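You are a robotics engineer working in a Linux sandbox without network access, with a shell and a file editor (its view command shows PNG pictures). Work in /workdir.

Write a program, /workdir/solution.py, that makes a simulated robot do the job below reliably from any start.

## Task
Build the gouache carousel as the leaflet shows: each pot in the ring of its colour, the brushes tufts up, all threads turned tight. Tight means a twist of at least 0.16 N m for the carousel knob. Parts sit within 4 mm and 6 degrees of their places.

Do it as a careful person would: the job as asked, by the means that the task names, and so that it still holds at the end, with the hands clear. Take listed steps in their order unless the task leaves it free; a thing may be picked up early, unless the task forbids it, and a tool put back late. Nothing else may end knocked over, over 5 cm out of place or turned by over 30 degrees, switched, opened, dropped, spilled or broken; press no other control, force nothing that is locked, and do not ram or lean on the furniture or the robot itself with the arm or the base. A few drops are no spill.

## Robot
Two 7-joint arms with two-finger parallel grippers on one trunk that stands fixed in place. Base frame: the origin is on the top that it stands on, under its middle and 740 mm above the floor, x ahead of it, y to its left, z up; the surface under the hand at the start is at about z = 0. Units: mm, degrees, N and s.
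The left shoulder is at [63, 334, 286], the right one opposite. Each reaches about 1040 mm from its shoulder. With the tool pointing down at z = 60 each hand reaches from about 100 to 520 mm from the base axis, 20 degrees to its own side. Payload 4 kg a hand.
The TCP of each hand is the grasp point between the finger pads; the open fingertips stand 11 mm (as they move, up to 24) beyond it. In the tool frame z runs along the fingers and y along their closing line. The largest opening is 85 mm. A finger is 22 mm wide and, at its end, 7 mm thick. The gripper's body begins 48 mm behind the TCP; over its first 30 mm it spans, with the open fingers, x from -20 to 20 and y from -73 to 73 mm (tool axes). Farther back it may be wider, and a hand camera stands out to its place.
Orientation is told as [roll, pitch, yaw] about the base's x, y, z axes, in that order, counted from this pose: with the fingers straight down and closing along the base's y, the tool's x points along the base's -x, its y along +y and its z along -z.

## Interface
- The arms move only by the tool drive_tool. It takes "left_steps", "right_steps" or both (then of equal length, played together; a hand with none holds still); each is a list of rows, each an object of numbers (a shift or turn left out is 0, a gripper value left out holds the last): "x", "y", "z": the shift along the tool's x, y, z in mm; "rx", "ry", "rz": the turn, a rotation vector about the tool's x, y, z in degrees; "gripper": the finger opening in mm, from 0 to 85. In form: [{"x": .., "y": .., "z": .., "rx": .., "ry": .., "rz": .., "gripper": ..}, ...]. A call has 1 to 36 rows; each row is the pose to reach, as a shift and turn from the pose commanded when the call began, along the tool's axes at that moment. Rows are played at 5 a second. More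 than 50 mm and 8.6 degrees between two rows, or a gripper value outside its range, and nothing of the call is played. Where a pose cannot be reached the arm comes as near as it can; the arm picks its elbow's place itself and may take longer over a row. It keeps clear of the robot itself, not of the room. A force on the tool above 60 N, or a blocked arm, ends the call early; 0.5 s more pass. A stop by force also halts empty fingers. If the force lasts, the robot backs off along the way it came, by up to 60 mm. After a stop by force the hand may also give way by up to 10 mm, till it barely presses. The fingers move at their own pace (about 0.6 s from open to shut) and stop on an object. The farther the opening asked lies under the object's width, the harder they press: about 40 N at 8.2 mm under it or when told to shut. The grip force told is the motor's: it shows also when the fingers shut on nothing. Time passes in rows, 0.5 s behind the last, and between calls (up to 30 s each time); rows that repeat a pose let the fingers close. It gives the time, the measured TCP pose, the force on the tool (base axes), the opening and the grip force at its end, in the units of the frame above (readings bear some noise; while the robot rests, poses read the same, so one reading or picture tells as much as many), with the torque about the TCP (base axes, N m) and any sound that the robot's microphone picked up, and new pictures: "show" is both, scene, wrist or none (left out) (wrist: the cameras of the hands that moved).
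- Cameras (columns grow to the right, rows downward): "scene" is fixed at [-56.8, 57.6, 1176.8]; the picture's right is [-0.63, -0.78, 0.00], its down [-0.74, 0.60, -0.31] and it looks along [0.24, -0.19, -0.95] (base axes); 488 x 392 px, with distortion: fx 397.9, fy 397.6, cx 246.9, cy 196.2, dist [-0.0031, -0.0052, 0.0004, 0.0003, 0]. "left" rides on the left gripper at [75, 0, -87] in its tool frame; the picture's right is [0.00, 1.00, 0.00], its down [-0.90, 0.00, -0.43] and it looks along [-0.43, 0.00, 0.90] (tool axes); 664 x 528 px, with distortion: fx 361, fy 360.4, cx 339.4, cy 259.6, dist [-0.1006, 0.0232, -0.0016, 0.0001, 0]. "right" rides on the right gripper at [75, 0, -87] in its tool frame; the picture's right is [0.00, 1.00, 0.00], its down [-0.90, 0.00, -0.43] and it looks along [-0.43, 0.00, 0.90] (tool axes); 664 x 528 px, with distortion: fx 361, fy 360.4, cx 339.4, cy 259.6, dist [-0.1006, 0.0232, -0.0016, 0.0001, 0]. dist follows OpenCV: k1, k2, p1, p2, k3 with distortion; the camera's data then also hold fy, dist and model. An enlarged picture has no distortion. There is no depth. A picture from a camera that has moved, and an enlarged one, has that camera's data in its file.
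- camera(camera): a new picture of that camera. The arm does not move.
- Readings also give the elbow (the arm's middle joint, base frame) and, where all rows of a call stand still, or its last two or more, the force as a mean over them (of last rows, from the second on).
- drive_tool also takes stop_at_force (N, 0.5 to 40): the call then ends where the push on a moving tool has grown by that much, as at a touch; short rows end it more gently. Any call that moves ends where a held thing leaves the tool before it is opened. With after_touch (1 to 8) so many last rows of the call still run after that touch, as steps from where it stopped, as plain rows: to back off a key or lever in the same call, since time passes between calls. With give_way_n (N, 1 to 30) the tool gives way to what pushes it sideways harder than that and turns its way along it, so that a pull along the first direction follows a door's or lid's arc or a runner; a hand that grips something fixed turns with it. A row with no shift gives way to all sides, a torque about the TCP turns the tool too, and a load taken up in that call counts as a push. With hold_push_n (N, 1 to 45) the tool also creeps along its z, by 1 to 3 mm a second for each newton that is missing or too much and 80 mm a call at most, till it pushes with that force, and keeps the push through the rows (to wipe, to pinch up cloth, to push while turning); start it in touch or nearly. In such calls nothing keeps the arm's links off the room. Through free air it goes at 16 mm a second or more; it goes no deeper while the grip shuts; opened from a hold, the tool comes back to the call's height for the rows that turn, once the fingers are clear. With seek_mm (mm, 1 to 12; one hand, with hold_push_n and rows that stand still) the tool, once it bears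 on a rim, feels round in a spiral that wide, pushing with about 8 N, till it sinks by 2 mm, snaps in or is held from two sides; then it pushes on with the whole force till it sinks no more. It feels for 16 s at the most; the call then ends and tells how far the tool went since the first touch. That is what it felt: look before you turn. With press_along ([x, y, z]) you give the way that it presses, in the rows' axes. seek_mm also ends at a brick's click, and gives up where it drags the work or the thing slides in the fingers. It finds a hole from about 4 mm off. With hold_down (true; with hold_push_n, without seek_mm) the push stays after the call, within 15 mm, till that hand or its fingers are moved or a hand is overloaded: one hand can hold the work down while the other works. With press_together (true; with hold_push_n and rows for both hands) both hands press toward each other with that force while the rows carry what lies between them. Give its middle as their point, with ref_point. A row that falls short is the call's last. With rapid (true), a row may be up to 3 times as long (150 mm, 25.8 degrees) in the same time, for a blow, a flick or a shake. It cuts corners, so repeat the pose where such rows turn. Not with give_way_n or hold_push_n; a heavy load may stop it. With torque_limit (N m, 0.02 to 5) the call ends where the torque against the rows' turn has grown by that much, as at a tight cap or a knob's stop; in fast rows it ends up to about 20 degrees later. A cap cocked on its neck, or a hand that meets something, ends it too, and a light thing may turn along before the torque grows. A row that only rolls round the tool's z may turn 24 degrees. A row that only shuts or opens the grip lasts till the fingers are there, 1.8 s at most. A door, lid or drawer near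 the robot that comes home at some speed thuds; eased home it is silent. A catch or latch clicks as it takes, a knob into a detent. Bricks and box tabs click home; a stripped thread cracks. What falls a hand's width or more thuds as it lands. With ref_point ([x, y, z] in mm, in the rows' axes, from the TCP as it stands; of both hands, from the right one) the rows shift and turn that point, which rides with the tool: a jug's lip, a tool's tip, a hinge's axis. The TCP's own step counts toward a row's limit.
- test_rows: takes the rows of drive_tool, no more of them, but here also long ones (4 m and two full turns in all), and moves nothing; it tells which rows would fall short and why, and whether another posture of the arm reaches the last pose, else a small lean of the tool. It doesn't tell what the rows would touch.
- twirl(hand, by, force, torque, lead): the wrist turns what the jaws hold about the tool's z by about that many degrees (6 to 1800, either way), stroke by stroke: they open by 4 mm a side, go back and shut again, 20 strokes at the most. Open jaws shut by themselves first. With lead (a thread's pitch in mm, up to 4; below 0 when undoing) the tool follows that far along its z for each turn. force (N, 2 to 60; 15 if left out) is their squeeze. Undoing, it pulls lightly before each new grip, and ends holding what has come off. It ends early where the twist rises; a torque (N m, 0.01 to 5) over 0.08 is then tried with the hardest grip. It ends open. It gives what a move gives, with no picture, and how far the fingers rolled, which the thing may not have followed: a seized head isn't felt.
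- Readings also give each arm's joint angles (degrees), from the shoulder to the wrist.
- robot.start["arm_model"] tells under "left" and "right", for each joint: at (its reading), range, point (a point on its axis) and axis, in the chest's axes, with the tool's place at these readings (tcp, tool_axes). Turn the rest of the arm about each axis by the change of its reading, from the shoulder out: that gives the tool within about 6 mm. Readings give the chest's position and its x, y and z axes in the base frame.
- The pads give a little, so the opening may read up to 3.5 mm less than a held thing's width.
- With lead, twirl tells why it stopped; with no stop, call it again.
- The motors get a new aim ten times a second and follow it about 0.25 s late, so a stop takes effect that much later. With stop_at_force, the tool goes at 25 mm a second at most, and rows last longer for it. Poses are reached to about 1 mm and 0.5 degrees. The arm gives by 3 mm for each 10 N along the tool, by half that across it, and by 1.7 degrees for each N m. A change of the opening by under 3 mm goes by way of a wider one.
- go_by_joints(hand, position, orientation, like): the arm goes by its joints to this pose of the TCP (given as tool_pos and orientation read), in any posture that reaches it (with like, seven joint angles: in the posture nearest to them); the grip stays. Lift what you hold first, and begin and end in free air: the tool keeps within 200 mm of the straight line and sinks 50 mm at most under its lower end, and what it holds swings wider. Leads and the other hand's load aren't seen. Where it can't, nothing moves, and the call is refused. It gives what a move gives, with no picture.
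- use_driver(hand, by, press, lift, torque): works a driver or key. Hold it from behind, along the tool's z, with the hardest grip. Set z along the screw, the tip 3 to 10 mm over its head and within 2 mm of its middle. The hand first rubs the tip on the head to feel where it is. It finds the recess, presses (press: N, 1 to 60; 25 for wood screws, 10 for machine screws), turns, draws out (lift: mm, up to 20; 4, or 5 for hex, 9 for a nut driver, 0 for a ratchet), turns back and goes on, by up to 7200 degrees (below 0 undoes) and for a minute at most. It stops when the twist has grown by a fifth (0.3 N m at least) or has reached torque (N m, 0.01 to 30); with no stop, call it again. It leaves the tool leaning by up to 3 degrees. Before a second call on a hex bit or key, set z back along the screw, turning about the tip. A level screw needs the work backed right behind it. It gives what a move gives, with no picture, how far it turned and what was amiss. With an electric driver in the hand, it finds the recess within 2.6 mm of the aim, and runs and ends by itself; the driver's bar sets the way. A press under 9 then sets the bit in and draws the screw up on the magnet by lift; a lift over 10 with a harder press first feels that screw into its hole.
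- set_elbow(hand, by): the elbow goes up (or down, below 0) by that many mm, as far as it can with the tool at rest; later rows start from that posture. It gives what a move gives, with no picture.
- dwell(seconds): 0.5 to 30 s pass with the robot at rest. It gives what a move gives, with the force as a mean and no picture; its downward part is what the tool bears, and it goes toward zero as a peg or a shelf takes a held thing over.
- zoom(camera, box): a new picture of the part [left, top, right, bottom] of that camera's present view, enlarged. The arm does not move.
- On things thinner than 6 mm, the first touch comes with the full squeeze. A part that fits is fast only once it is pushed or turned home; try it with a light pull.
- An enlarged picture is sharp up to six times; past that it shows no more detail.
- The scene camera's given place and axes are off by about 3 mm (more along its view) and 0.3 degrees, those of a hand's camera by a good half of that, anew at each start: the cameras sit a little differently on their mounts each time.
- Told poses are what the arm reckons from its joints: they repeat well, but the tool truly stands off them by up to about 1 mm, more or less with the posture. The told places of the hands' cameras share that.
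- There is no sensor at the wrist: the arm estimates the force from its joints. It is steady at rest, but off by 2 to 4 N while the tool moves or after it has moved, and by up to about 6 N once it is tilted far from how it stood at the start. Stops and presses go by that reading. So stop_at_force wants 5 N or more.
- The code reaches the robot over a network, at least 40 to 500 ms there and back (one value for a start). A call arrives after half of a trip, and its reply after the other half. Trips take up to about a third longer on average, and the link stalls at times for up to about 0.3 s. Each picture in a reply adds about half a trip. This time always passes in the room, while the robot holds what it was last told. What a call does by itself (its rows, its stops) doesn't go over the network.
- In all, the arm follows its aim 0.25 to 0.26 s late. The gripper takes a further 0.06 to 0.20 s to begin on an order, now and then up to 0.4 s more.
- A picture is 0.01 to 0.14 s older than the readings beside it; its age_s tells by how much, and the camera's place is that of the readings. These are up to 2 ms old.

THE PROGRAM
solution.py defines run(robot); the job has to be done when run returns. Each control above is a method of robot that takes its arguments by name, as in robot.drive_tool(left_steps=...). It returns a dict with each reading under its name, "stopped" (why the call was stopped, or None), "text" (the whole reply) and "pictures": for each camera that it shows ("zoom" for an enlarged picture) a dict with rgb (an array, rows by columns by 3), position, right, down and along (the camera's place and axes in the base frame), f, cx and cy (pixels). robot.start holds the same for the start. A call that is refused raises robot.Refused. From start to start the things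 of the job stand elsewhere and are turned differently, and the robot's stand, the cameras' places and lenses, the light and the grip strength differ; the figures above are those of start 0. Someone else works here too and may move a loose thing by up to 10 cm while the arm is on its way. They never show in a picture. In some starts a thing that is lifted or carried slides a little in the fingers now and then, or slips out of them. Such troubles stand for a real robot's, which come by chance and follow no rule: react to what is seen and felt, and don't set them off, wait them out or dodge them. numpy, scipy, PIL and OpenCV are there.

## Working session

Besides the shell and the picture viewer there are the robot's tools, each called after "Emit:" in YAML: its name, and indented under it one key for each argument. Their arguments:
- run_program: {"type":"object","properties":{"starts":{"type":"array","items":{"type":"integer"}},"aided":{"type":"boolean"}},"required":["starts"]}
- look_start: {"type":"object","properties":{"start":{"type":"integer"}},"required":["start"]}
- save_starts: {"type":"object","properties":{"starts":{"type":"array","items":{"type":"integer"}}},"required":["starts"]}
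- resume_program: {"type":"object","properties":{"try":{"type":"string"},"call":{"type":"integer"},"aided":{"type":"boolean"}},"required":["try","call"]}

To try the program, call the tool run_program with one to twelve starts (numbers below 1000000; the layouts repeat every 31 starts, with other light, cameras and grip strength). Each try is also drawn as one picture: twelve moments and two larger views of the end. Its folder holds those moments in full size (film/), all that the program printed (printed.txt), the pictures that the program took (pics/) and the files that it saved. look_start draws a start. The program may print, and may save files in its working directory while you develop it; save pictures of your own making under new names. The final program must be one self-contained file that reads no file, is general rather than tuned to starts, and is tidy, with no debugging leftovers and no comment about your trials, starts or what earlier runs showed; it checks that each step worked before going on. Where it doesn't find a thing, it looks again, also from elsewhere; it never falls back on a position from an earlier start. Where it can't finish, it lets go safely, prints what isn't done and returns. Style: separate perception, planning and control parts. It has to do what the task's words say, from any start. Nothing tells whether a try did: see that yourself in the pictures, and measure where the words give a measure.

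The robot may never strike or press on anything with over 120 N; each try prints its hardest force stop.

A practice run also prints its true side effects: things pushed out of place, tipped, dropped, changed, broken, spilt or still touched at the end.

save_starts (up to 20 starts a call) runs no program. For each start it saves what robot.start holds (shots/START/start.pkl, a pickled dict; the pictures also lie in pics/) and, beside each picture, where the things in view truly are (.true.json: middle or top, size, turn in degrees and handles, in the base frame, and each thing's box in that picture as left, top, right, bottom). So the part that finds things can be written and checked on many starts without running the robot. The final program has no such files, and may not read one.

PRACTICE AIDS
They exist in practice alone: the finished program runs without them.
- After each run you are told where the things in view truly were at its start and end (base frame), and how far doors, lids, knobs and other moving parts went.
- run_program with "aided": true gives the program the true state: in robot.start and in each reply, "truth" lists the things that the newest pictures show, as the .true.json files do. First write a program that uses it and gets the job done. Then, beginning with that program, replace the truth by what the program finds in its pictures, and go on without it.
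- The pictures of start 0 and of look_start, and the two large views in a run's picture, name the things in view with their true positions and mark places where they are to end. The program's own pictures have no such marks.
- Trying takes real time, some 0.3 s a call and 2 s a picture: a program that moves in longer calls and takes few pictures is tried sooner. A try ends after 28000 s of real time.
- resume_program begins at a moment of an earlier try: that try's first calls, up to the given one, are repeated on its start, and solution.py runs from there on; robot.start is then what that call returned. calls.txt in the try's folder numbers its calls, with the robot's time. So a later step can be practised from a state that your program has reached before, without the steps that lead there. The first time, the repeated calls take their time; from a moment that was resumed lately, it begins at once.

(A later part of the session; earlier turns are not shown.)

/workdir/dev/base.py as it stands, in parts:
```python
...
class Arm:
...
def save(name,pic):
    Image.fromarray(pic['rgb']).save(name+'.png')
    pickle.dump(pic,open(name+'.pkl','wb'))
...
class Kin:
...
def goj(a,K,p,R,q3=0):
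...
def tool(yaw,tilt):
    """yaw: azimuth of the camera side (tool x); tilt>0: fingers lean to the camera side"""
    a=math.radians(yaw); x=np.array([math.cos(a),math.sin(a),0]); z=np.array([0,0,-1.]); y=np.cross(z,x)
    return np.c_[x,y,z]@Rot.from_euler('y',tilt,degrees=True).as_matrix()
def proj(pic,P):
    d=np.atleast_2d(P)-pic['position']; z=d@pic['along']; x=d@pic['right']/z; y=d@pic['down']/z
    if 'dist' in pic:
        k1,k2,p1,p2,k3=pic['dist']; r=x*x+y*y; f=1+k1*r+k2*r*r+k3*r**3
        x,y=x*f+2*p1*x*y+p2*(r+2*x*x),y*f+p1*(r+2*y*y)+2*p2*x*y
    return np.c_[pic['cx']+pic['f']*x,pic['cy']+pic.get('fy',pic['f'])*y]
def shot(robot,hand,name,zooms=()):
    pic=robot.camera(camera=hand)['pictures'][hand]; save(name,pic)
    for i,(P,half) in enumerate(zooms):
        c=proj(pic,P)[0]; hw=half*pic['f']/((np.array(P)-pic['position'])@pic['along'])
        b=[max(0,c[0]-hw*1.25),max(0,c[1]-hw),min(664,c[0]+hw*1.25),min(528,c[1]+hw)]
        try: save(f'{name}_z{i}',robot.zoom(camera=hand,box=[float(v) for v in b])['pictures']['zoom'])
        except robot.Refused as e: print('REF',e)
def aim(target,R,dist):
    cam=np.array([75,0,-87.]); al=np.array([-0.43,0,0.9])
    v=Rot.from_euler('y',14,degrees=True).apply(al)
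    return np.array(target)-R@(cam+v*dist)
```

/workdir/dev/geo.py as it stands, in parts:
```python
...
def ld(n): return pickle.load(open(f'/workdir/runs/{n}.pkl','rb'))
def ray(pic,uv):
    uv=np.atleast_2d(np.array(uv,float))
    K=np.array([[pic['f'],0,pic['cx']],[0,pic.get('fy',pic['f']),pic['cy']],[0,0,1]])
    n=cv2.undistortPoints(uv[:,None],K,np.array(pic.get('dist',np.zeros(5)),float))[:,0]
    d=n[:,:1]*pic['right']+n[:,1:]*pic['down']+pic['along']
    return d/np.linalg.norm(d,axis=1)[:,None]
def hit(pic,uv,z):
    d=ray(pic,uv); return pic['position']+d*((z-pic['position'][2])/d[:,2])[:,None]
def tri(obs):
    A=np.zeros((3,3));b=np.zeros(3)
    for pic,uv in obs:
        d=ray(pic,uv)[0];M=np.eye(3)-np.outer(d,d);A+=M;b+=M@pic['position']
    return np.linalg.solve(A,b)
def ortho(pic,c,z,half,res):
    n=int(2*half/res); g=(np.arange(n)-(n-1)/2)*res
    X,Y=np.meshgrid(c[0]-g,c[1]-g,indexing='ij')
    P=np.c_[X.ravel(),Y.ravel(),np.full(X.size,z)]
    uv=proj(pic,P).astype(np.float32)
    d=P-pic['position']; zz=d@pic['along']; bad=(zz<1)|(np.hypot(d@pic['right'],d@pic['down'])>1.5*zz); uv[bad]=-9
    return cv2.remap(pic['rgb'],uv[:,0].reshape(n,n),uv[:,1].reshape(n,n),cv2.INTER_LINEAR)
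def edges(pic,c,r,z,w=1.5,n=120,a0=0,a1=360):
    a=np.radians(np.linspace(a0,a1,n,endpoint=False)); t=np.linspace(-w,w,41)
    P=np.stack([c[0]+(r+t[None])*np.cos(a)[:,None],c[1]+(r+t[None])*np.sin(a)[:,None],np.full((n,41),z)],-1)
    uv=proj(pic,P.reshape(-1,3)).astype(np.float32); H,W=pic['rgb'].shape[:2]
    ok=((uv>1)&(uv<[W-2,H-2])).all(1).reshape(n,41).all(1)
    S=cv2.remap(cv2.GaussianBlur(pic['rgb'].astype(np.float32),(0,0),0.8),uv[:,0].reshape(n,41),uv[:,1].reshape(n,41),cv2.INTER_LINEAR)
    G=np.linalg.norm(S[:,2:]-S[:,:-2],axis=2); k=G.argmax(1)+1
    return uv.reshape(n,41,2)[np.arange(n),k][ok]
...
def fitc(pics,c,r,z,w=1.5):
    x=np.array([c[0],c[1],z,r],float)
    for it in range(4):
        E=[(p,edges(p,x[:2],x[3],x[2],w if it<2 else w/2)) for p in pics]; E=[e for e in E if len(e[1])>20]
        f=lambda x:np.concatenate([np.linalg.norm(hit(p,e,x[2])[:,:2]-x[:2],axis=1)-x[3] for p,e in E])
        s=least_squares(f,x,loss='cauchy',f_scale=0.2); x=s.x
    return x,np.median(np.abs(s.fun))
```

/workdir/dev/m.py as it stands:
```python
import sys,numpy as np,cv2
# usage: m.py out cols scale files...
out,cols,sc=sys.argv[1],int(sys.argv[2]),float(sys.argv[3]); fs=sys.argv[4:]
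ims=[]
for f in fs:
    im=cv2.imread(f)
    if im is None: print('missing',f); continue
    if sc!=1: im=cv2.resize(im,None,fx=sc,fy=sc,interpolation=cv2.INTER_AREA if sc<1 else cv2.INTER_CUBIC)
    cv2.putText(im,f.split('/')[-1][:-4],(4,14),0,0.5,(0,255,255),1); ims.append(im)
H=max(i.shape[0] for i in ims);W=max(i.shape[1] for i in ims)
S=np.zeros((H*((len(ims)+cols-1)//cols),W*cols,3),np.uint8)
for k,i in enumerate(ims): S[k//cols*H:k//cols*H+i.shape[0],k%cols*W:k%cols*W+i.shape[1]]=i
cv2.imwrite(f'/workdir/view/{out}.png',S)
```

View /workdir/view/a.png

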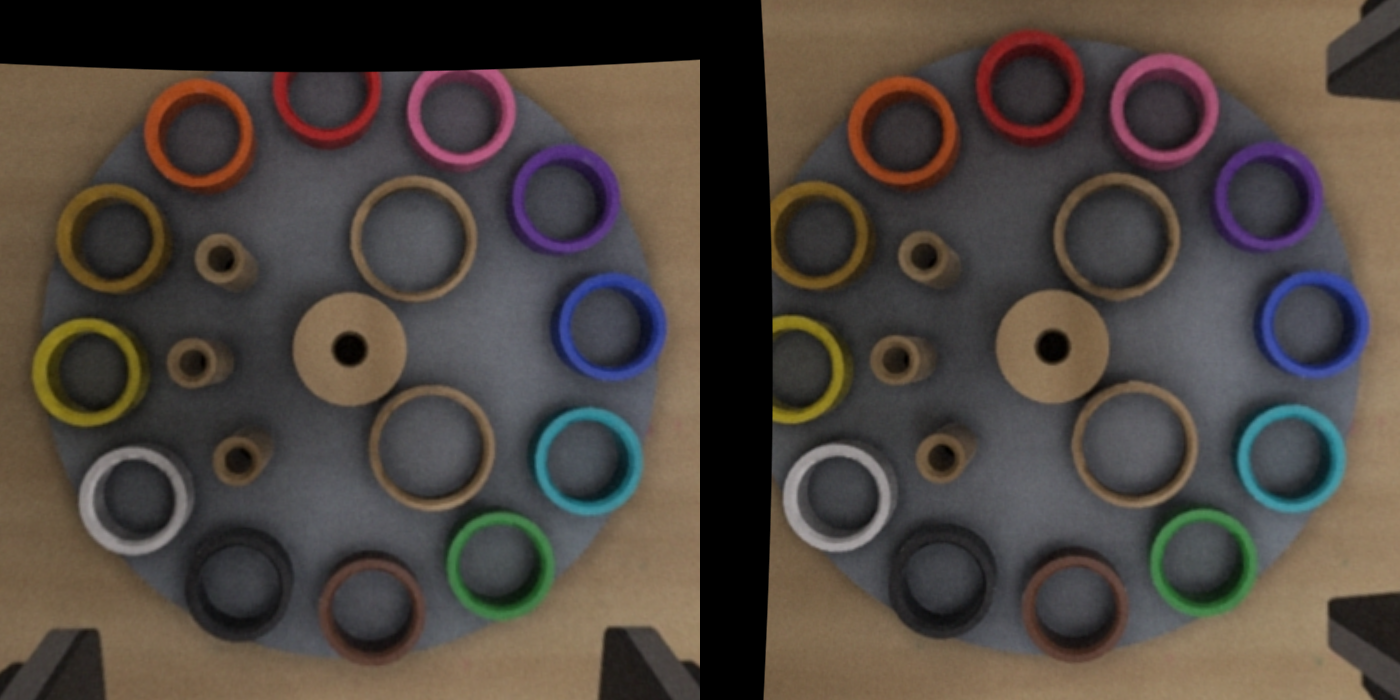

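```bash
cd /workdir; cat > dev/bundle.py <<'E'
exec(open('/workdir/dev/geo.py').read())
import glob
V=[pickle.load(open(f,'rb')) for f in sorted(glob.glob('runs/005_start0/w*.pkl')+glob.glob('runs/006_start0/w0*.pkl'))]
def corr(p,x):
    q=dict(p); A=np.c_[p['right'],p['down'],p['along']]; q['position']=p['position']+A@x[:3]
    B=A@Rot.from_rotvec(x[3:6],degrees=True).as_matrix(); q['right'],q['down'],q['along']=B.T; return q
C={'hub':[459.4,216.7,47.7,20],'hole':[459.4,216.7,47.7,6.2]}
for k in range(12):
    a=np.radians(5+30*k); C[f'r{k}']=[459.3+108*np.cos(a),216.8+108*np.sin(a),16,22]
for k,a in enumerate([55,95,135]):
    a=np.radians(a); C[f't{k}']=[459.3+58.5*np.cos(a),216.8+58.5*np.sin(a),39,8.5]
for k,a in enumerate([330,220]):
    a=np.radians(a); C[f'c{k}']=[459.3+52.5*np.cos(a),216.8+52.5*np.sin(a),13,26]
C['disc']=[459.3,216.8,3,130]
names=list(C); x=np.r_[np.zeros(6),np.ravel([C[n] for n in names])]
for it in range(4):
    E=[]
    for i,n in enumerate(names):
        c=x[6+4*i:10+4*i]
        for j,p in enumerate(V):
            q=corr(p,x)
            # far side only (outer top edge against the background)
            az=np.degrees(np.arctan2(c[1]-p['position'][1],c[0]-p['position'][0]))
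            a0,a1=(0,360) if n in('hub','hole') else (az-100,az+100)
            e=edges(q,c[:2],c[3],c[2],1.5 if it<2 else .7,60,a0,a1)
            if len(e)>10:
                d=ray(p,e); A=np.c_[p['right'],p['down'],p['along']]; E.append((i,j,d@A))
    def f(x):
        Q=[corr(p,x) for p in V]; out=[]
        for i,j,d in E:
            c=x[6+4*i:10+4*i]; q=Q[j]; dd=d@np.array([q['right'],q['down'],q['along']])
            P=q['position']+dd*((c[2]-q['position'][2])/dd[:,2])[:,None]
            out.append(np.hypot(P[:,0]-c[0],P[:,1]-c[1])-c[3])
        return np.r_[np.concatenate(out),(x[8]-50)*20*(it>0),x[:3]*.1,x[3:6]]
    s=least_squares(f,x,loss='soft_l1',f_scale=.2,max_nfev=12);x=s.x
print(x[:6],np.median(np.abs(s.fun)))
for i,n in enumerate(names):
    c=x[6+4*i:10+4*i]; d=c[:2]-x[6:8]; print(n,c,np.hypot(*d).round(2),np.degrees(np.arctan2(d[1],d[0])).round(1))
pickle.dump(x[:6],open('dev/corr0.pkl','wb'))
# radial profiles
def prof(p,c,z,r0,r1,a):
    t=np.arange(r0,r1,0.1); P=np.c_[c[0]+t*np.cos(a),c[1]+t*np.sin(a),np.full(len(t),z)]
    uv=proj(p,P).astype(np.float32); return t,cv2.remap(p['rgb'],uv[None,:,0].copy(),uv[None,:,1].copy(),cv2.INTER_LINEAR)[0]
ims=[]
for n,pn,h in [('r11','005_start0/w0_z1',25),('c0','005_start0/w0_z1',30),('t0','005_start0/w0_z0',12),('r11','006_start0/w0_z1',25),('c0','006_start0/w0_z1',30),('t0','006_start0/w0_z1',12)]:
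    i=names.index(n);c=x[6+4*i:10+4*i]; res=2*h/600
    im=ortho(corr(ld(pn),x),c,c[2],h,res).copy(); im=cv2.resize(im,(600,600))
    for r in range(-h,h+1): cv2.line(im,(int(299.5+r/res),300-(10 if r%5==0 else 4)),(int(299.5+r/res),300),(255,255,0),1); cv2.line(im,(300-(10 if r%5==0 else 4),int(299.5+r/res)),(300,int(299.5+r/res)),(255,255,0),1)
    ims.append(im)
Image.fromarray(np.vstack([np.hstack(ims[:3]),np.hstack(ims[3:])])).save('view/a.png')
E
time python3 dev/bundle.py
```

```text
[-0.51 -4.32 10.47 -0.07  0.16 -0.15] 0.19772352027686857
hub [460.19 217.13  48.11  19.21] 0.0 0.0
hole [460.16 217.18  48.     6.11] 0.05 122.2
r0 [561.57 226.25  18.4   20.62] 101.79 5.1
r1 [543.5  275.66  18.34  20.72] 101.81 35.1
r2 [503.1  309.48  18.3   20.66] 101.83 65.1
r3 [451.11 318.62  18.21  20.7 ] 101.9 95.1
r4 [401.6  300.54  17.87  20.69] 101.93 125.1
r5 [367.9  260.08  18.17  20.46] 101.79 155.0
r6 [358.99 208.15  18.98  20.35] 101.6 -174.9
r7 [376.78 158.58  18.14  20.44] 101.91 -144.9
r8 [417.33 124.87  18.39  20.53] 101.73 -114.9
r9 [469.25 115.76  18.02  20.65] 101.77 -84.9
r10 [518.9  133.89  17.88  20.64] 101.87 -54.8
r11 [552.54 174.28  18.48  20.65] 101.81 -24.9
t0 [492.02 262.79  40.42   8.71] 55.66 55.1
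t1 [455.27 272.72  40.26   8.64] 55.8 95.1
t2 [420.65 256.65  40.21   8.54] 55.9 135.0
c0 [503.56 192.3   15.09  24.59] 49.97 -29.8
c1 [421.91 184.92  15.41  24.29] 50.03 -139.9
disc [460.43 217.03   6.31 124.41] 0.26 -23.5
real	0m18.562s
user	0m23.086s
sys	0m0.788s
```

View /workdir/view/a.png

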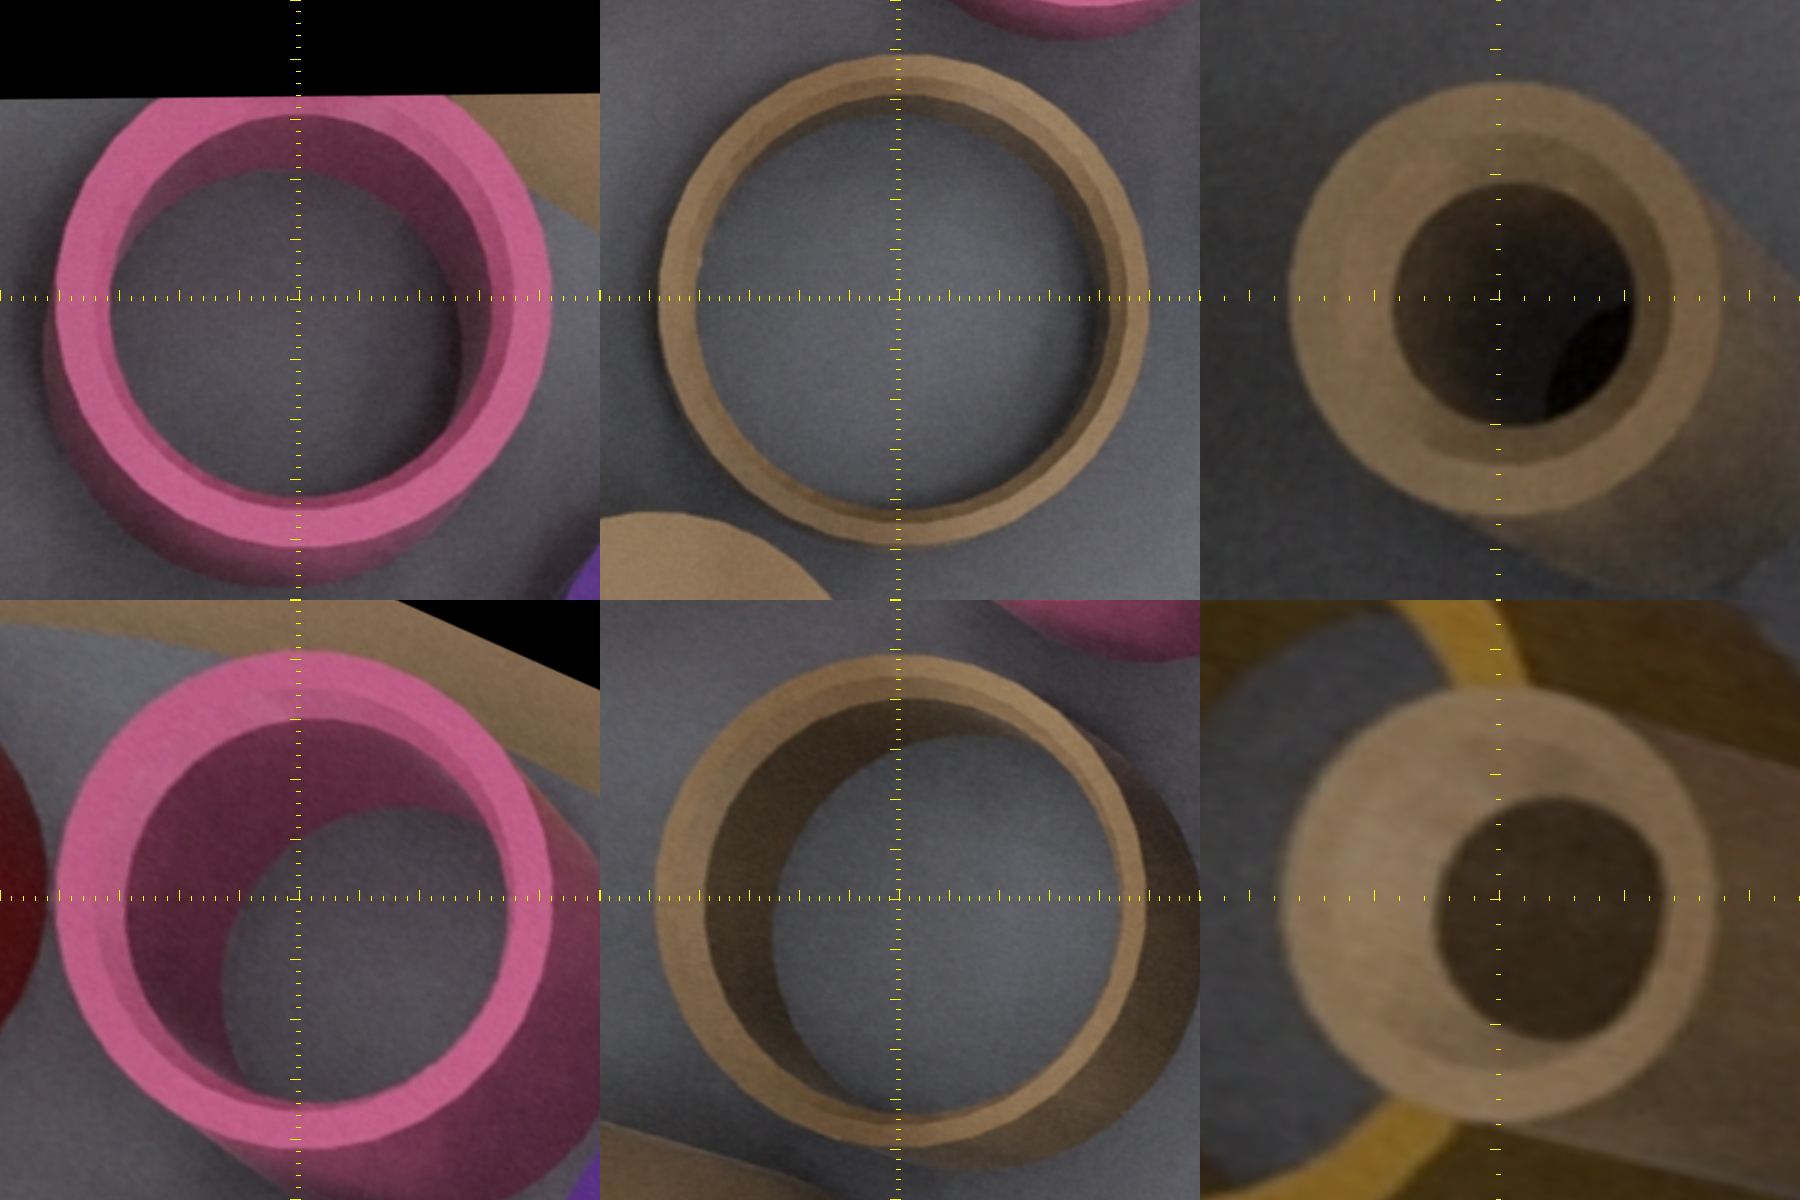

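```bash
cd /workdir; sed -i 's/(x\[8\]-50)\*20\*(it>0)/(x[8]-50)*20*(it>0),(np.hypot(*(x[14:16]-x[38:40]))-212)*50/; s/loss=.soft_l1.,f_scale=.2,max_nfev=12/loss="soft_l1",f_scale=.3,max_nfev=15/' dev/bundle.py; python3 dev/bundle.py; cat >> dev/geo.py <<'E'
def corr(p,x):
    q=dict(p); A=np.c_[p['right'],p['down'],p['along']]; q['position']=p['position']+A@x[:3]
    B=A@Rot.from_rotvec(x[3:6],degrees=True).as_matrix(); q['right'],q['down'],q['along']=B.T; return q
def elev(pic,c,half,z0,z1,res):
    "side view in the vertical plane through c facing the camera"
    v=np.array(c[:2])-pic['position'][:2]; v/=np.linalg.norm(v); s=np.array([v[1],-v[0]])
    a=np.arange(-half,half,res); z=np.arange(z1,z0,-res); A,Z=np.meshgrid(a,z)
    uv=proj(pic,np.c_[c[0]+A.ravel()*s[0],c[1]+A.ravel()*s[1],Z.ravel()]).astype(np.float32)
    im=cv2.remap(pic['rgb'],uv[:,0].reshape(A.shape),uv[:,1].reshape(A.shape),cv2.INTER_LINEAR)
    for k in range(int(z0),int(z1)):
        if k%2==0: cv2.line(im,(int(half/res),int((z1-k)/res)),(int(half/res)+(12 if k%10==0 else 4),int((z1-k)/res)),(255,255,0),1)
        if k%10==0: cv2.putText(im,str(k),(int(half/res)+14,int((z1-k)/res)+4),0,.4,(255,255,0))
    return im
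E
python3 - <<'E'
exec(open('/workdir/dev/geo.py').read())
x=pickle.load(open('/workdir/dev/corr0.pkl','rb'))
L=lambda n:corr(ld('006_start0/'+n),x)
top=tri([(L('b0_z0'),(477,333)),(L('b3_z0'),(475,438))]);print('spindle top',top)
print('base',fitc([L('b0'),L('b1'),L('b3')],top,75,8,3))
print('ring',fitc([L('q0_z1'),L('q1_z1')],(93,5),27,10,2))
print('green',fitc([ld('006_start0/n0_z1'),ld('006_start0/n1_z1')],(399,-541),17,40,2))
k=tri([(ld('006_start0/n1'),(243,130)),(ld('004_start0/leaf'),(1,1))]);
print(hit(ld('006_start0/n1'),(243,130),30),hit(ld('006_start0/n1'),(243,130),20))
im=[elev(L('b3_z0'),top,25,0,95,.12),elev(ld('006_start0/n1_z1'),(399,-541),40,-25,70,.12)]
Image.fromarray(np.hstack(im)).save('/workdir/view/a.png')
Image.fromarray(ortho(L('q1'),(188,170),16,120,.25)).save('/workdir/view/c.png')
E
B=runs/006_start0; python3 dev/m.py b 3 1 $B/q0_z1.png $B/q1_z1.png $B/n1_z0.png $B/n0.png $B/n0_z1.png view/c.png
```

```text
[-0.49 -1.8   0.31 -0.06  0.19 -0.3 ] 0.2077855408996463
hub [460.21 217.15  49.25  20.01] 0.0 0.0
hole [460.19 217.21  49.09   6.37] 0.06 108.2
r0 [565.74 226.98  18.31  21.55] 105.98 5.3
r1 [546.85 278.37  18.2   21.64] 106.09 35.2
r2 [504.72 313.65  17.94  21.54] 106.27 65.2
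r3 [450.57 323.02  17.86  21.58] 106.31 95.2
r4 [398.93 304.03  17.45  21.63] 106.31 125.2
r5 [363.9  261.72  17.71  21.41] 106.12 155.2
r6 [354.63 207.54  18.38  21.27] 106.01 -174.8
r7 [373.62 155.97  18.31  21.33] 106.03 -144.8
r8 [415.88 120.97  18.52  21.41] 105.9 -114.7
r9 [469.93 111.67  18.35  21.46] 105.93 -84.7
r10 [521.54 130.69  17.84  21.58] 106.01 -54.7
r11 [556.39 172.82  18.38  21.62] 105.91 -24.7
t0 [493.27 264.86  41.12   9.09] 58.04 55.3
t1 [454.94 275.12  40.89   9.01] 58.2 95.2
t2 [418.9  258.24  40.8    8.94] 58.26 135.2
c0 [505.41 191.42  14.89  25.65] 52.02 -29.7
c1 [420.43 183.5   15.17  25.36] 52.11 -139.8
disc [460.51 217.17   5.13 129.98] 0.31 2.8
spindle top [ 286.31 -115.67   85.58]
base (array([ 286.59, -115.42,   12.19,   74.35]), np.float64(0.18998299802124308))
ring (array([94.56,  3.3 ,  8.64, 27.04]), np.float64(0.1690900171633558))
green (array([ 389.25, -542.51,   26.72,   17.41]), np.float64(0.15602647661903823))
[[ 598.02 -534.07   30.  ]] [[ 601.04 -535.24   20.  ]]
```

View /workdir/view/a.png

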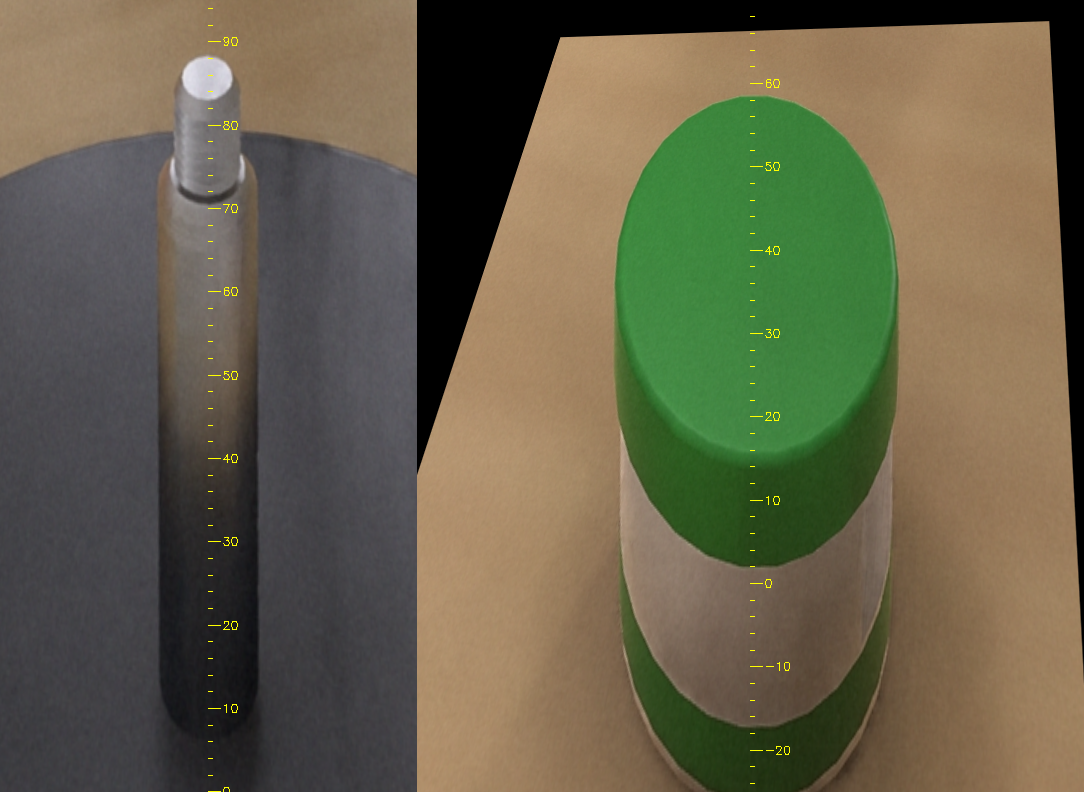

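View /workdir/view/c.png

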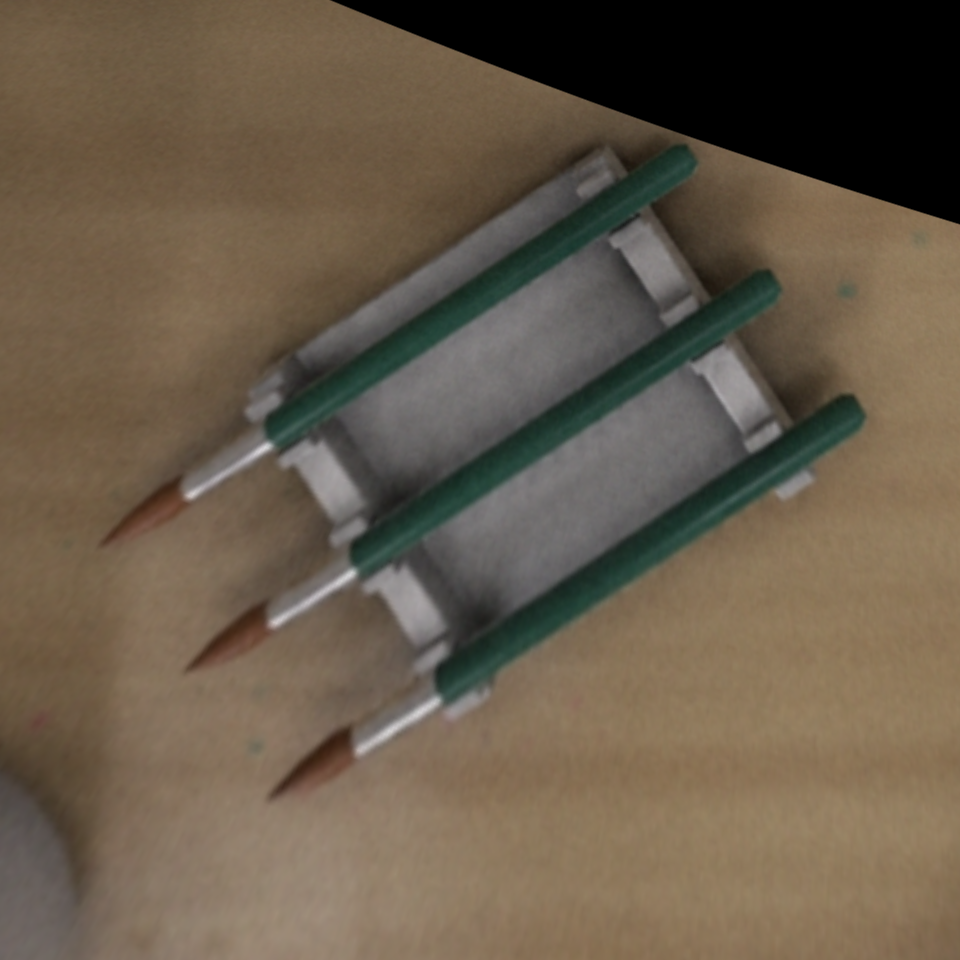

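```bash
cd /workdir; B=runs/006_start0; python3 dev/m.py b 3 0.8 $B/q0_z1.png $B/n1_z0.png $B/n0.png; python3 - <<'E'
exec(open('/workdir/dev/geo.py').read())
a=ld('006_start0/n1');b=ld('006_start0/n0')
for z in (26,30,34):
    print(z,hit(a,(243,130),z))
# overview orthophotos of start pictures, to see walls and leaflet
ims=[]
for s in (0,1,2,7,12,26):
    d=pickle.load(open(f'/workdir/shots/{s}/start.pkl','rb'))
    im=ortho(d['pictures']['scene'],(300,0),0,900,3).copy()
    for y in (330,-330): cv2.circle(im,(int(300-y/3),int(300+240/3)),15,(255,0,0),1)
    for k in range(-800,900,100):
        cv2.line(im,(int(300-k/3),0),(int(300-k/3),6),(255,255,0)); cv2.putText(im,str(k//100),(int(300-k/3)-5,18),0,.35,(255,255,0))
        cv2.line(im,(0,int(400-k/3)),(6,int(400-k/3)),(255,255,0)); cv2.putText(im,str(k//100),(8,int(400-k/3)+3),0,.35,(255,255,0))
    ims.append(im[100:520]*1); ims[-1][:22]=im[:22]
Image.fromarray(np.vstack([np.hstack(ims[:3]),np.hstack(ims[3:])])).save('/workdir/view/a.png')
E
```

```text
26 [[ 599.23 -534.54   26.  ]]
30 [[ 598.02 -534.07   30.  ]]
34 [[ 596.82 -533.61   34.  ]]
```

View /workdir/view/b.png

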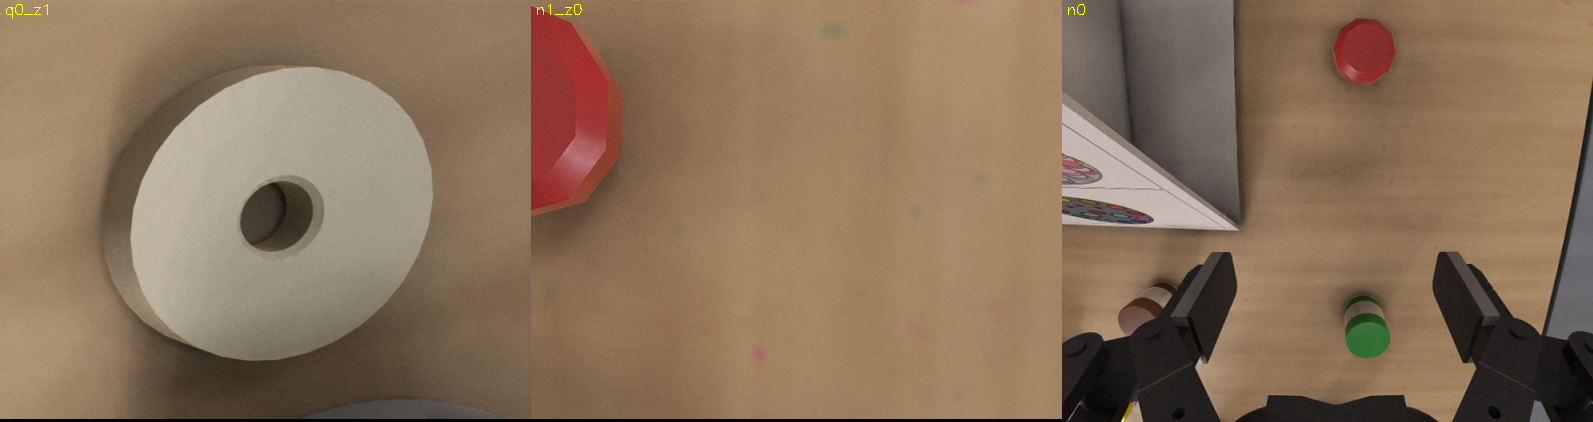

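View /workdir/view/a.png

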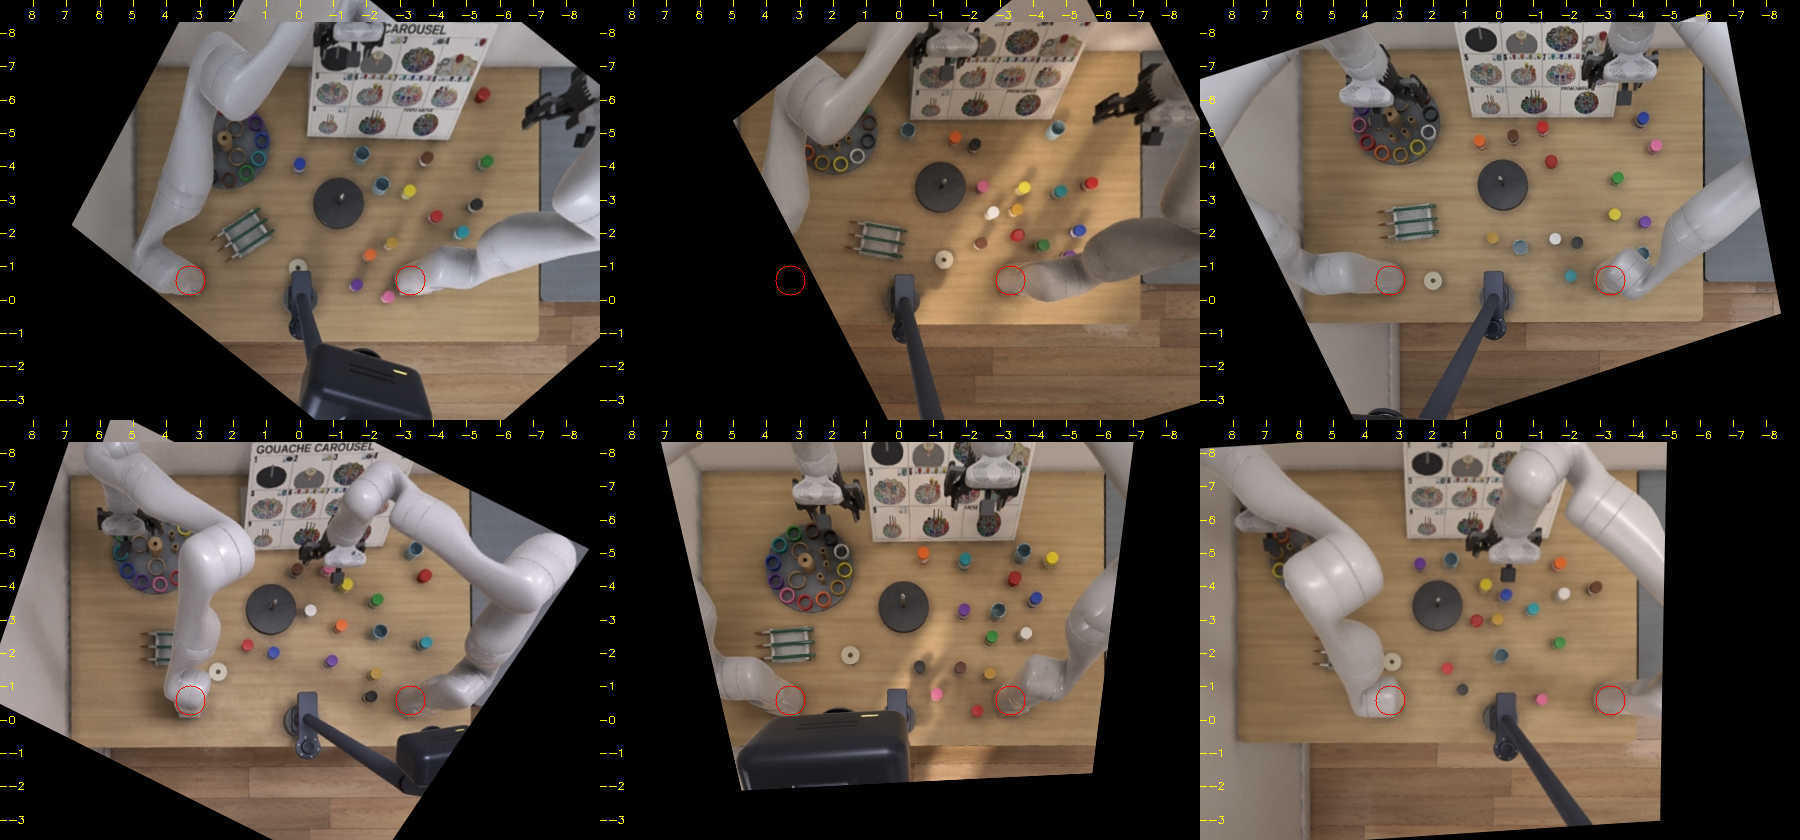

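```bash
cd /workdir; cat dev/base.py > solution.py; cat >> solution.py <<'E'
import time
def run(robot):
    t0=time.time()
    L=Arm(robot,'left');Rr=Arm(robot,'right');KL=Kin(robot.start,'left');KR=Kin(robot.start,'right')
    goj(Rr,KR,[400,-450,300],tool(0,0))
    goj(L,KL,[400,250,300],tool(0,0))
    print('real',time.time()-t0)
    N=[598,-534,20]
    for i,(yaw,tilt,d) in enumerate([(0,55,260),(-20,80,260)]):
        R=tool(yaw,tilt)
        if goj(Rr,KR,aim(N,R,d)+[0,0,60*i],R): shot(robot,'right',f'n{i}',[(N,35),([399,-541,20],35)][:1])
    goj(Rr,KR,[350,-480,350],tool(0,60)); shot(robot,'right','leaf0')
    goj(Rr,KR,[300,-200,400],tool(0,60)); shot(robot,'right','leaf1')
    print('real',time.time()-t0)
    goj(Rr,KR,[300,-250,250],tool(-45,-50)); shot(robot,'right','mast0',[([0,0,80],100)])
    goj(Rr,KR,[400,-150,390],tool(-90,-65))
    for yaw in (0,90):
        goj(L,KL,[400,250,300],tool(yaw,0))
        for g in (85,54,34,9) if yaw else (85,):
            r=robot.drive_tool(left_steps=[{'gripper':g}]*3); print(r['left_grip_width'],r['left_tool_pos'])
            shot(robot,'right',f'g{yaw}_{g}',[([400,250,350],90)]+([([400,250,450],160)] if g==85 else []))
            if yaw: shot(robot,'left',f'own{g}')
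    print('real',time.time()-t0)
    print(robot.test_rows(right_steps=[{'z':100},{'z':200},{'z':400}])['text'])
    print(robot.test_rows(right_steps=[{'z':100}]))
E
```

```text
(no output)
```

Emit:
run_program:
  starts: [0]
  aided: true

```text
start 0: the program ran to its end; ended at 90 s after 39 calls; force stops 0; side effects: none; picture: runs/007_start0/film.png
truly, at the start (base frame, mm): bearing ring middle [93.0, 5.0, 5.0], turned -90.0 degrees; paint wheel middle [459.0, 217.0, 25.0], turned 5.0 degrees; small lemon gouache pot middle [314.0, -317.0, 20.0], turned -61.0 degrees; small gold gouache pot middle [163.0, -265.0, 20.0], turned -169.0 degrees; small orange gouache pot middle [129.0, -203.0, 20.0], turned 66.0 degrees; small scarlet gouache pot middle [239.0, -395.0, 20.0], turned 113.0 degrees; small rose gouache pot middle [7.0, -256.0, 20.0], turned 31.0 degrees; small violet gouache pot middle [42.0, -164.0, 20.0], turned -94.0 degrees; small cobalt gouache pot middle [391.0, 1.0, 20.0], turned 38.0 degrees; small turquoise gouache pot middle [194.0, -470.0, 20.0], turned -122.0 degrees; small green gouache pot middle [399.0, -541.0, 20.0], turned -122.0 degrees; small umber gouache pot middle [409.0, -368.0, 20.0], turned -44.0 degrees; small black gouache pot middle [274.0, -511.0, 20.0], turned -1.0 degrees; small white gouache pot middle [160.0, -580.0, 20.0], turned 141.0 degrees; rinsing cup middle [420.0, -179.0, 20.0], turned 161.0 degrees; rinsing cup middle [331.0, -236.0, 20.0], turned 112.0 degrees
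truly, at the end (base frame, mm): bearing ring middle [93.0, 5.0, 5.0], turned -90.0 degrees; paint wheel middle [459.0, 217.0, 25.0], turned 5.0 degrees; small lemon gouache pot middle [314.0, -317.0, 20.0], turned -61.0 degrees; small gold gouache pot middle [163.0, -265.0, 20.0], turned -169.0 degrees; small orange gouache pot middle [129.0, -203.0, 20.0], turned 66.0 degrees; small scarlet gouache pot middle [239.0, -395.0, 20.0], turned 113.0 degrees; small rose gouache pot middle [7.0, -256.0, 20.0], turned 31.0 degrees; small violet gouache pot middle [42.0, -164.0, 20.0], turned -94.0 degrees; small cobalt gouache pot middle [391.0, 1.0, 20.0], turned 38.0 degrees; small turquoise gouache pot middle [194.0, -470.0, 20.0], turned -122.0 degrees; small green gouache pot middle [399.0, -541.0, 20.0], turned -122.0 degrees; small umber gouache pot middle [409.0, -368.0, 20.0], turned -44.0 degrees; small black gouache pot middle [274.0, -511.0, 20.0], turned -1.0 degrees; rinsing cup middle [420.0, -179.0, 20.0], turned 161.0 degrees; rinsing cup middle [331.0, -236.0, 20.0], turned 112.0 degrees; gouache brush middle [156.0, 149.0, 16.0], turned 33.0 degrees
.5, 299.7]
real 104.95604038238525
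every row is in reach
{'stopped': None, 'text': 'every row is in reach', 'every row is in reach': '', 'truth': [{'name': 'bearing ring', 'centre': [93.0, 5.0, 5.0], 'size': [54.0, 51.0, 10.0], 'yaw': -90.0, 'tilt': 0, 'foot_top_z': [0.0, 10.0]}, {'name': 'paint wheel', 'centre': [459.0, 217.0, 25.0], 'size': [260.0, 260.0, 50.0], 'yaw': 5.0, 'tilt': 0, 'foot_top_z': [0.0, 50.0]}, {'name': 'small lemon gouache pot', 'centre': [314.0, -317.0, 20.0], 'size': [34.0, 34.0, 40.0], 'yaw': -61.0, 'tilt': 0, 'foot_top_z': [0.0, 40.0]}, {'name': 'small gold gouache pot', 'centre': [163.0, -265.0, 20.0], 'size': [34.0, 34.0, 40.0], 'yaw': -169.0, 'tilt': 0, 'foot_top_z': [0.0, 40.0]}, {'name': 'small orange gouache pot', 'centre': [129.0, -203.0, 20.0], 'size': [34.0, 34.0, 40.0], 'yaw': 66.0, 'tilt': 0, 'foot_top_z': [0.0, 40.0]}, {'name': 'small scarlet gouache pot', 'centre': [239.0, -395.0, 20.0], 'size': [34.0, 34.0, 40.0], 'yaw': 113.0, 'tilt': 0, 'foot_top_z': [0.0, 40.0]}, {'name': 'small rose gouache pot', 'centre': [7.0, -256.0, 20.0], 'size': [34.0, 34.0, 40.0], 'yaw': 31.0, 'tilt': 0, 'foot_top_z': [0.0, 40.0]}, {'name': 'small violet gouache pot', 'centre': [42.0, -164.0, 20.0], 'size': [34.0, 34.0, 40.0], 'yaw': -94.0, 'tilt': 0, 'foot_top_z': [0.0, 40.0]}, {'name': 'small cobalt gouache pot', 'centre': [391.0, 1.0, 20.0], 'size': [34.0, 34.0, 40.0], 'yaw': 38.0, 'tilt': 0, 'foot_top_z': [0.0, 40.0]}, {'name': 'small turquoise gouache pot', 'centre': [194.0, -470.0, 20.0], 'size': [34.0, 34.0, 40.0], 'yaw': -122.0, 'tilt': 0, 'foot_top_z': [0.0, 40.0]}, {'name': 'small green gouache pot', 'centre': [399.0, -541.0, 20.0], 'size': [34.0, 34.0, 40.0], 'yaw': -122.0, 'tilt': 0, 'foot_top_z': [0.0, 40.0]}, {'name': 'small umber gouache pot', 'centre': [409.0, -368.0, 20.0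], 'size': [34.0, 34.0, 40.0], 'yaw': -44.0, 'tilt': 0, 'foot_top_z': [0.0, 40.0]}, {'name': 'small black gouache pot', 'centre': [274.0, -511.0, 20.0], 'size': [34.0, 34.0, 40.0], 'yaw': -1.0, 'tilt': 0, 'foot_top_z': [0.0, 40.0]}, {'name': 'rinsing cup', 'centre': [420.0, -179.0, 20.0], 'size': [42.0, 42.0, 40.0], 'yaw': 161.0, 'tilt': 0, 'foot_top_z': [0.0, 40.0]}, {'name': 'rinsing cup', 'centre': [331.0, -236.0, 20.0], 'size': [42.0, 42.0, 40.0], 'yaw': 112.0, 'tilt': 0, 'foot_top_z': [0.0, 40.0]}, {'name': 'gouache brush', 'centre': [156.0, 149.0, 16.0], 'size': [9.0, 9.0, 178.0], 'yaw': 33.0, 'tilt': 90, 'foot_top_z': [11.0, 22.0]}], 'pictures': {}}
```

```bash
cd /workdir; cut -c1-600 runs/007_start0/printed.txt
```

```text
ik [-20.   8.   0.  99.   0.  73.  20.]
right gbj [ 400 -450  300] [400.1, -450.0, 299.7] [0.2, 0.1, 179.9] [-17.1, 8.1, 2.9, 99.2, -0.3, 72.6, 19.9] 9.2 None
ik [ 13.   7.   0. 101.   0.  73. -13.]
left gbj [400 250 300] [399.8, 249.9, 299.9] [0.0, -0.1, 179.9] [14.8, 6.8, 1.9, 100.7, -0.2, 72.7, -12.7] 17.4 None
real 11.874512672424316
ik [ -57.   45.    0.  145. -128.   61. -171.]
right gbj [ 448. -534.   97.] [447.7, -533.9, 96.5] [0.0, 55.1, 179.9] [-56.8, 45.0, 0.0, 144.9, -128.2, 60.9, -170.6] 27.8 None
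ik [ -25.  102.    0.  157.   14. -159.   14.]
REFUSED it found no way there; nothing moved
ik [-82. -14.   0. 141. -69.  67. 121.]
right gbj [ 350 -480  350] [350.1, -479.7, 350.1] [-0.1, 59.9, 179.9] [-78.5, -13.7, 2.6, 140.8, -69.0, 65.4, 120.0] 44.4 None
ik [ 102.  -22.    0.  135.   58.   88. -115.]
right gbj [ 300 -200  400] [300.2, -200.0, 399.4] [0.1, 59.9, -179.9] [95.8, -22.0, -3.4, 134.6, 57.8, 85.6, -113.6] 57.8 None
real 46.18887948989868
ik [-12.  26.   0. 107. -24.  92. -23.]
right gbj [ 300 -250  250] [300.7, -250.1, 249.8] [0.3, -49.8, 134.8] [-11.6, 26.3, 0.8, 106.5, -24.5, 92.1, -23.3] 63.9 None
ik [-17.  13.   0. 111. -60.  89. -53.]
right gbj [ 400 -150  390] [399.7, -149.9, 389.9] [-0.2, -64.9, 90.2] [-15.1, 12.7, 1.8, 111.2, -60.5, 89.1, -52.4] 67.5 None
ik [ 13.   7.   0. 101.   0.  73. -13.]
left gbj [400 250 300] [399.8, 249.8, 299.9] [0.0, -0.1, 179.9] [14.8, 6.8, 1.9, 100.7, -0.2, 72.7, -12.7] 68.3 None
85.2 [399.8, 249.8, 299.9]
ik [  13.    7.    0.  101.    0.   73. -103.]
left gbj [400 250 300] [399.8, 250.4, 299.8] [-0.1, 0.1, -90.1] [16.1, 6.7, 3.5, 100.8, -0.4, 72.7, -102.4] 76.5 None
85.2 [399.9, 250.5, 299.7]
54.2 [399.9, 250.5, 299.7]
34.4 [399.9, 250.5, 299.7]
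8.7 [399.8, 250.5, 299.7]
real 104.95604038238525
every row is in reach
{'stopped': None, 'text': 'every row is in reach', 'every row is in reach': '', 'truth': [{'name': 'bearing ring', 'centre': [93.0, 5.0, 5.0], 'size': [54.0, 51.0, 10.0], 'yaw': -90.0, 'tilt': 0, 'foot_top_z': [0.0, 10.0]}, {'name': 'paint wheel', 'centre': [459.0, 217.0, 25.0], 'size': [260.0, 260.0, 50.0], 'yaw': 5.0, 'tilt': 0, 'foot_top_z': [0.0, 50.0]}, {'name': 'small lemon gouache pot', 'centre': [314.0, -317.0, 20.0], 'size': [34.0, 34.0, 40.0], 'yaw': -61.0, 'tilt': 0, 'foot_top_z': [0.0, 40.0]}, {'name': 'small gold gouache pot', 'centre': [163.0, -265.0, 20.0], 'size': [34.0, 34.0, 
```

```bash
cd /workdir; cat > dev/hand.py <<'E'
exec(open('/workdir/dev/geo.py').read())
L=lambda n:ld('007_start0/'+n)
def side(pic,half,z0,z1,res):
    a=np.arange(-half,half,res); z=np.arange(z1,z0,-res); A,Z=np.meshgrid(a,z)
    uv=proj(pic,np.c_[400+A.ravel(),np.full(A.size,250),300+Z.ravel()]).astype(np.float32)
    im=cv2.remap(pic['rgb'],uv[:,0].reshape(A.shape),uv[:,1].reshape(A.shape),cv2.INTER_LINEAR)
    im=(255*(im/255.)**0.55).astype(np.uint8); o=im.copy()
    for k in range(int(z0),int(z1)+1,10):
        if k%20==0: cv2.line(o,(0,int((z1-k)/res)),(9999,int((z1-k)/res)),(255,255,0),1); cv2.putText(im,str(k),(2,int((z1-k)/res)-2),0,.4,(0,0,255)); cv2.putText(o,str(k),(2,int((z1-k)/res)-2),0,.4,(0,0,255))
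    for k in range(-half,half,10):
        if k%20==0: cv2.line(o,(int((k+half)/res),0),(int((k+half)/res),9999),(255,255,0),1); cv2.putText(im,str(k),(int((k+half)/res),12),0,.4,(0,0,255)); cv2.putText(o,str(k),(int((k+half)/res),12),0,.4,(0,0,255))
    return cv2.addWeighted(im,.65,o,.35,0)
ims=[side(L('g0_85_z1'),120,-30,270,.42),side(L('g90_85_z1'),120,-30,270,.42),side(L('g0_85_z0'),100,-30,140,.3)]
ims2=[side(L(f'g90_{g}_z0'),80,-30,110,.27) for g in (54,34,9)]
def cat(ims):
    H=max(i.shape[0] for i in ims); return np.hstack([np.pad(i,((0,H-i.shape[0]),(0,0),(0,0))) for i in ims])
a,b=cat(ims),cat(ims2); W=max(a.shape[1],b.shape[1])
Image.fromarray(np.vstack([np.pad(i,((0,0),(0,W-i.shape[1]),(0,0))) for i in(a,b)])).save('view/a.png')
E
python3 dev/hand.py; B=runs/007_start0; python3 dev/m.py b 3 0.9 $B/n0_z0.png $B/mast0_z0.png $B/mast0.png $B/leaf0.png $B/leaf1.png $B/own34.png
```

```text
(no output)
```

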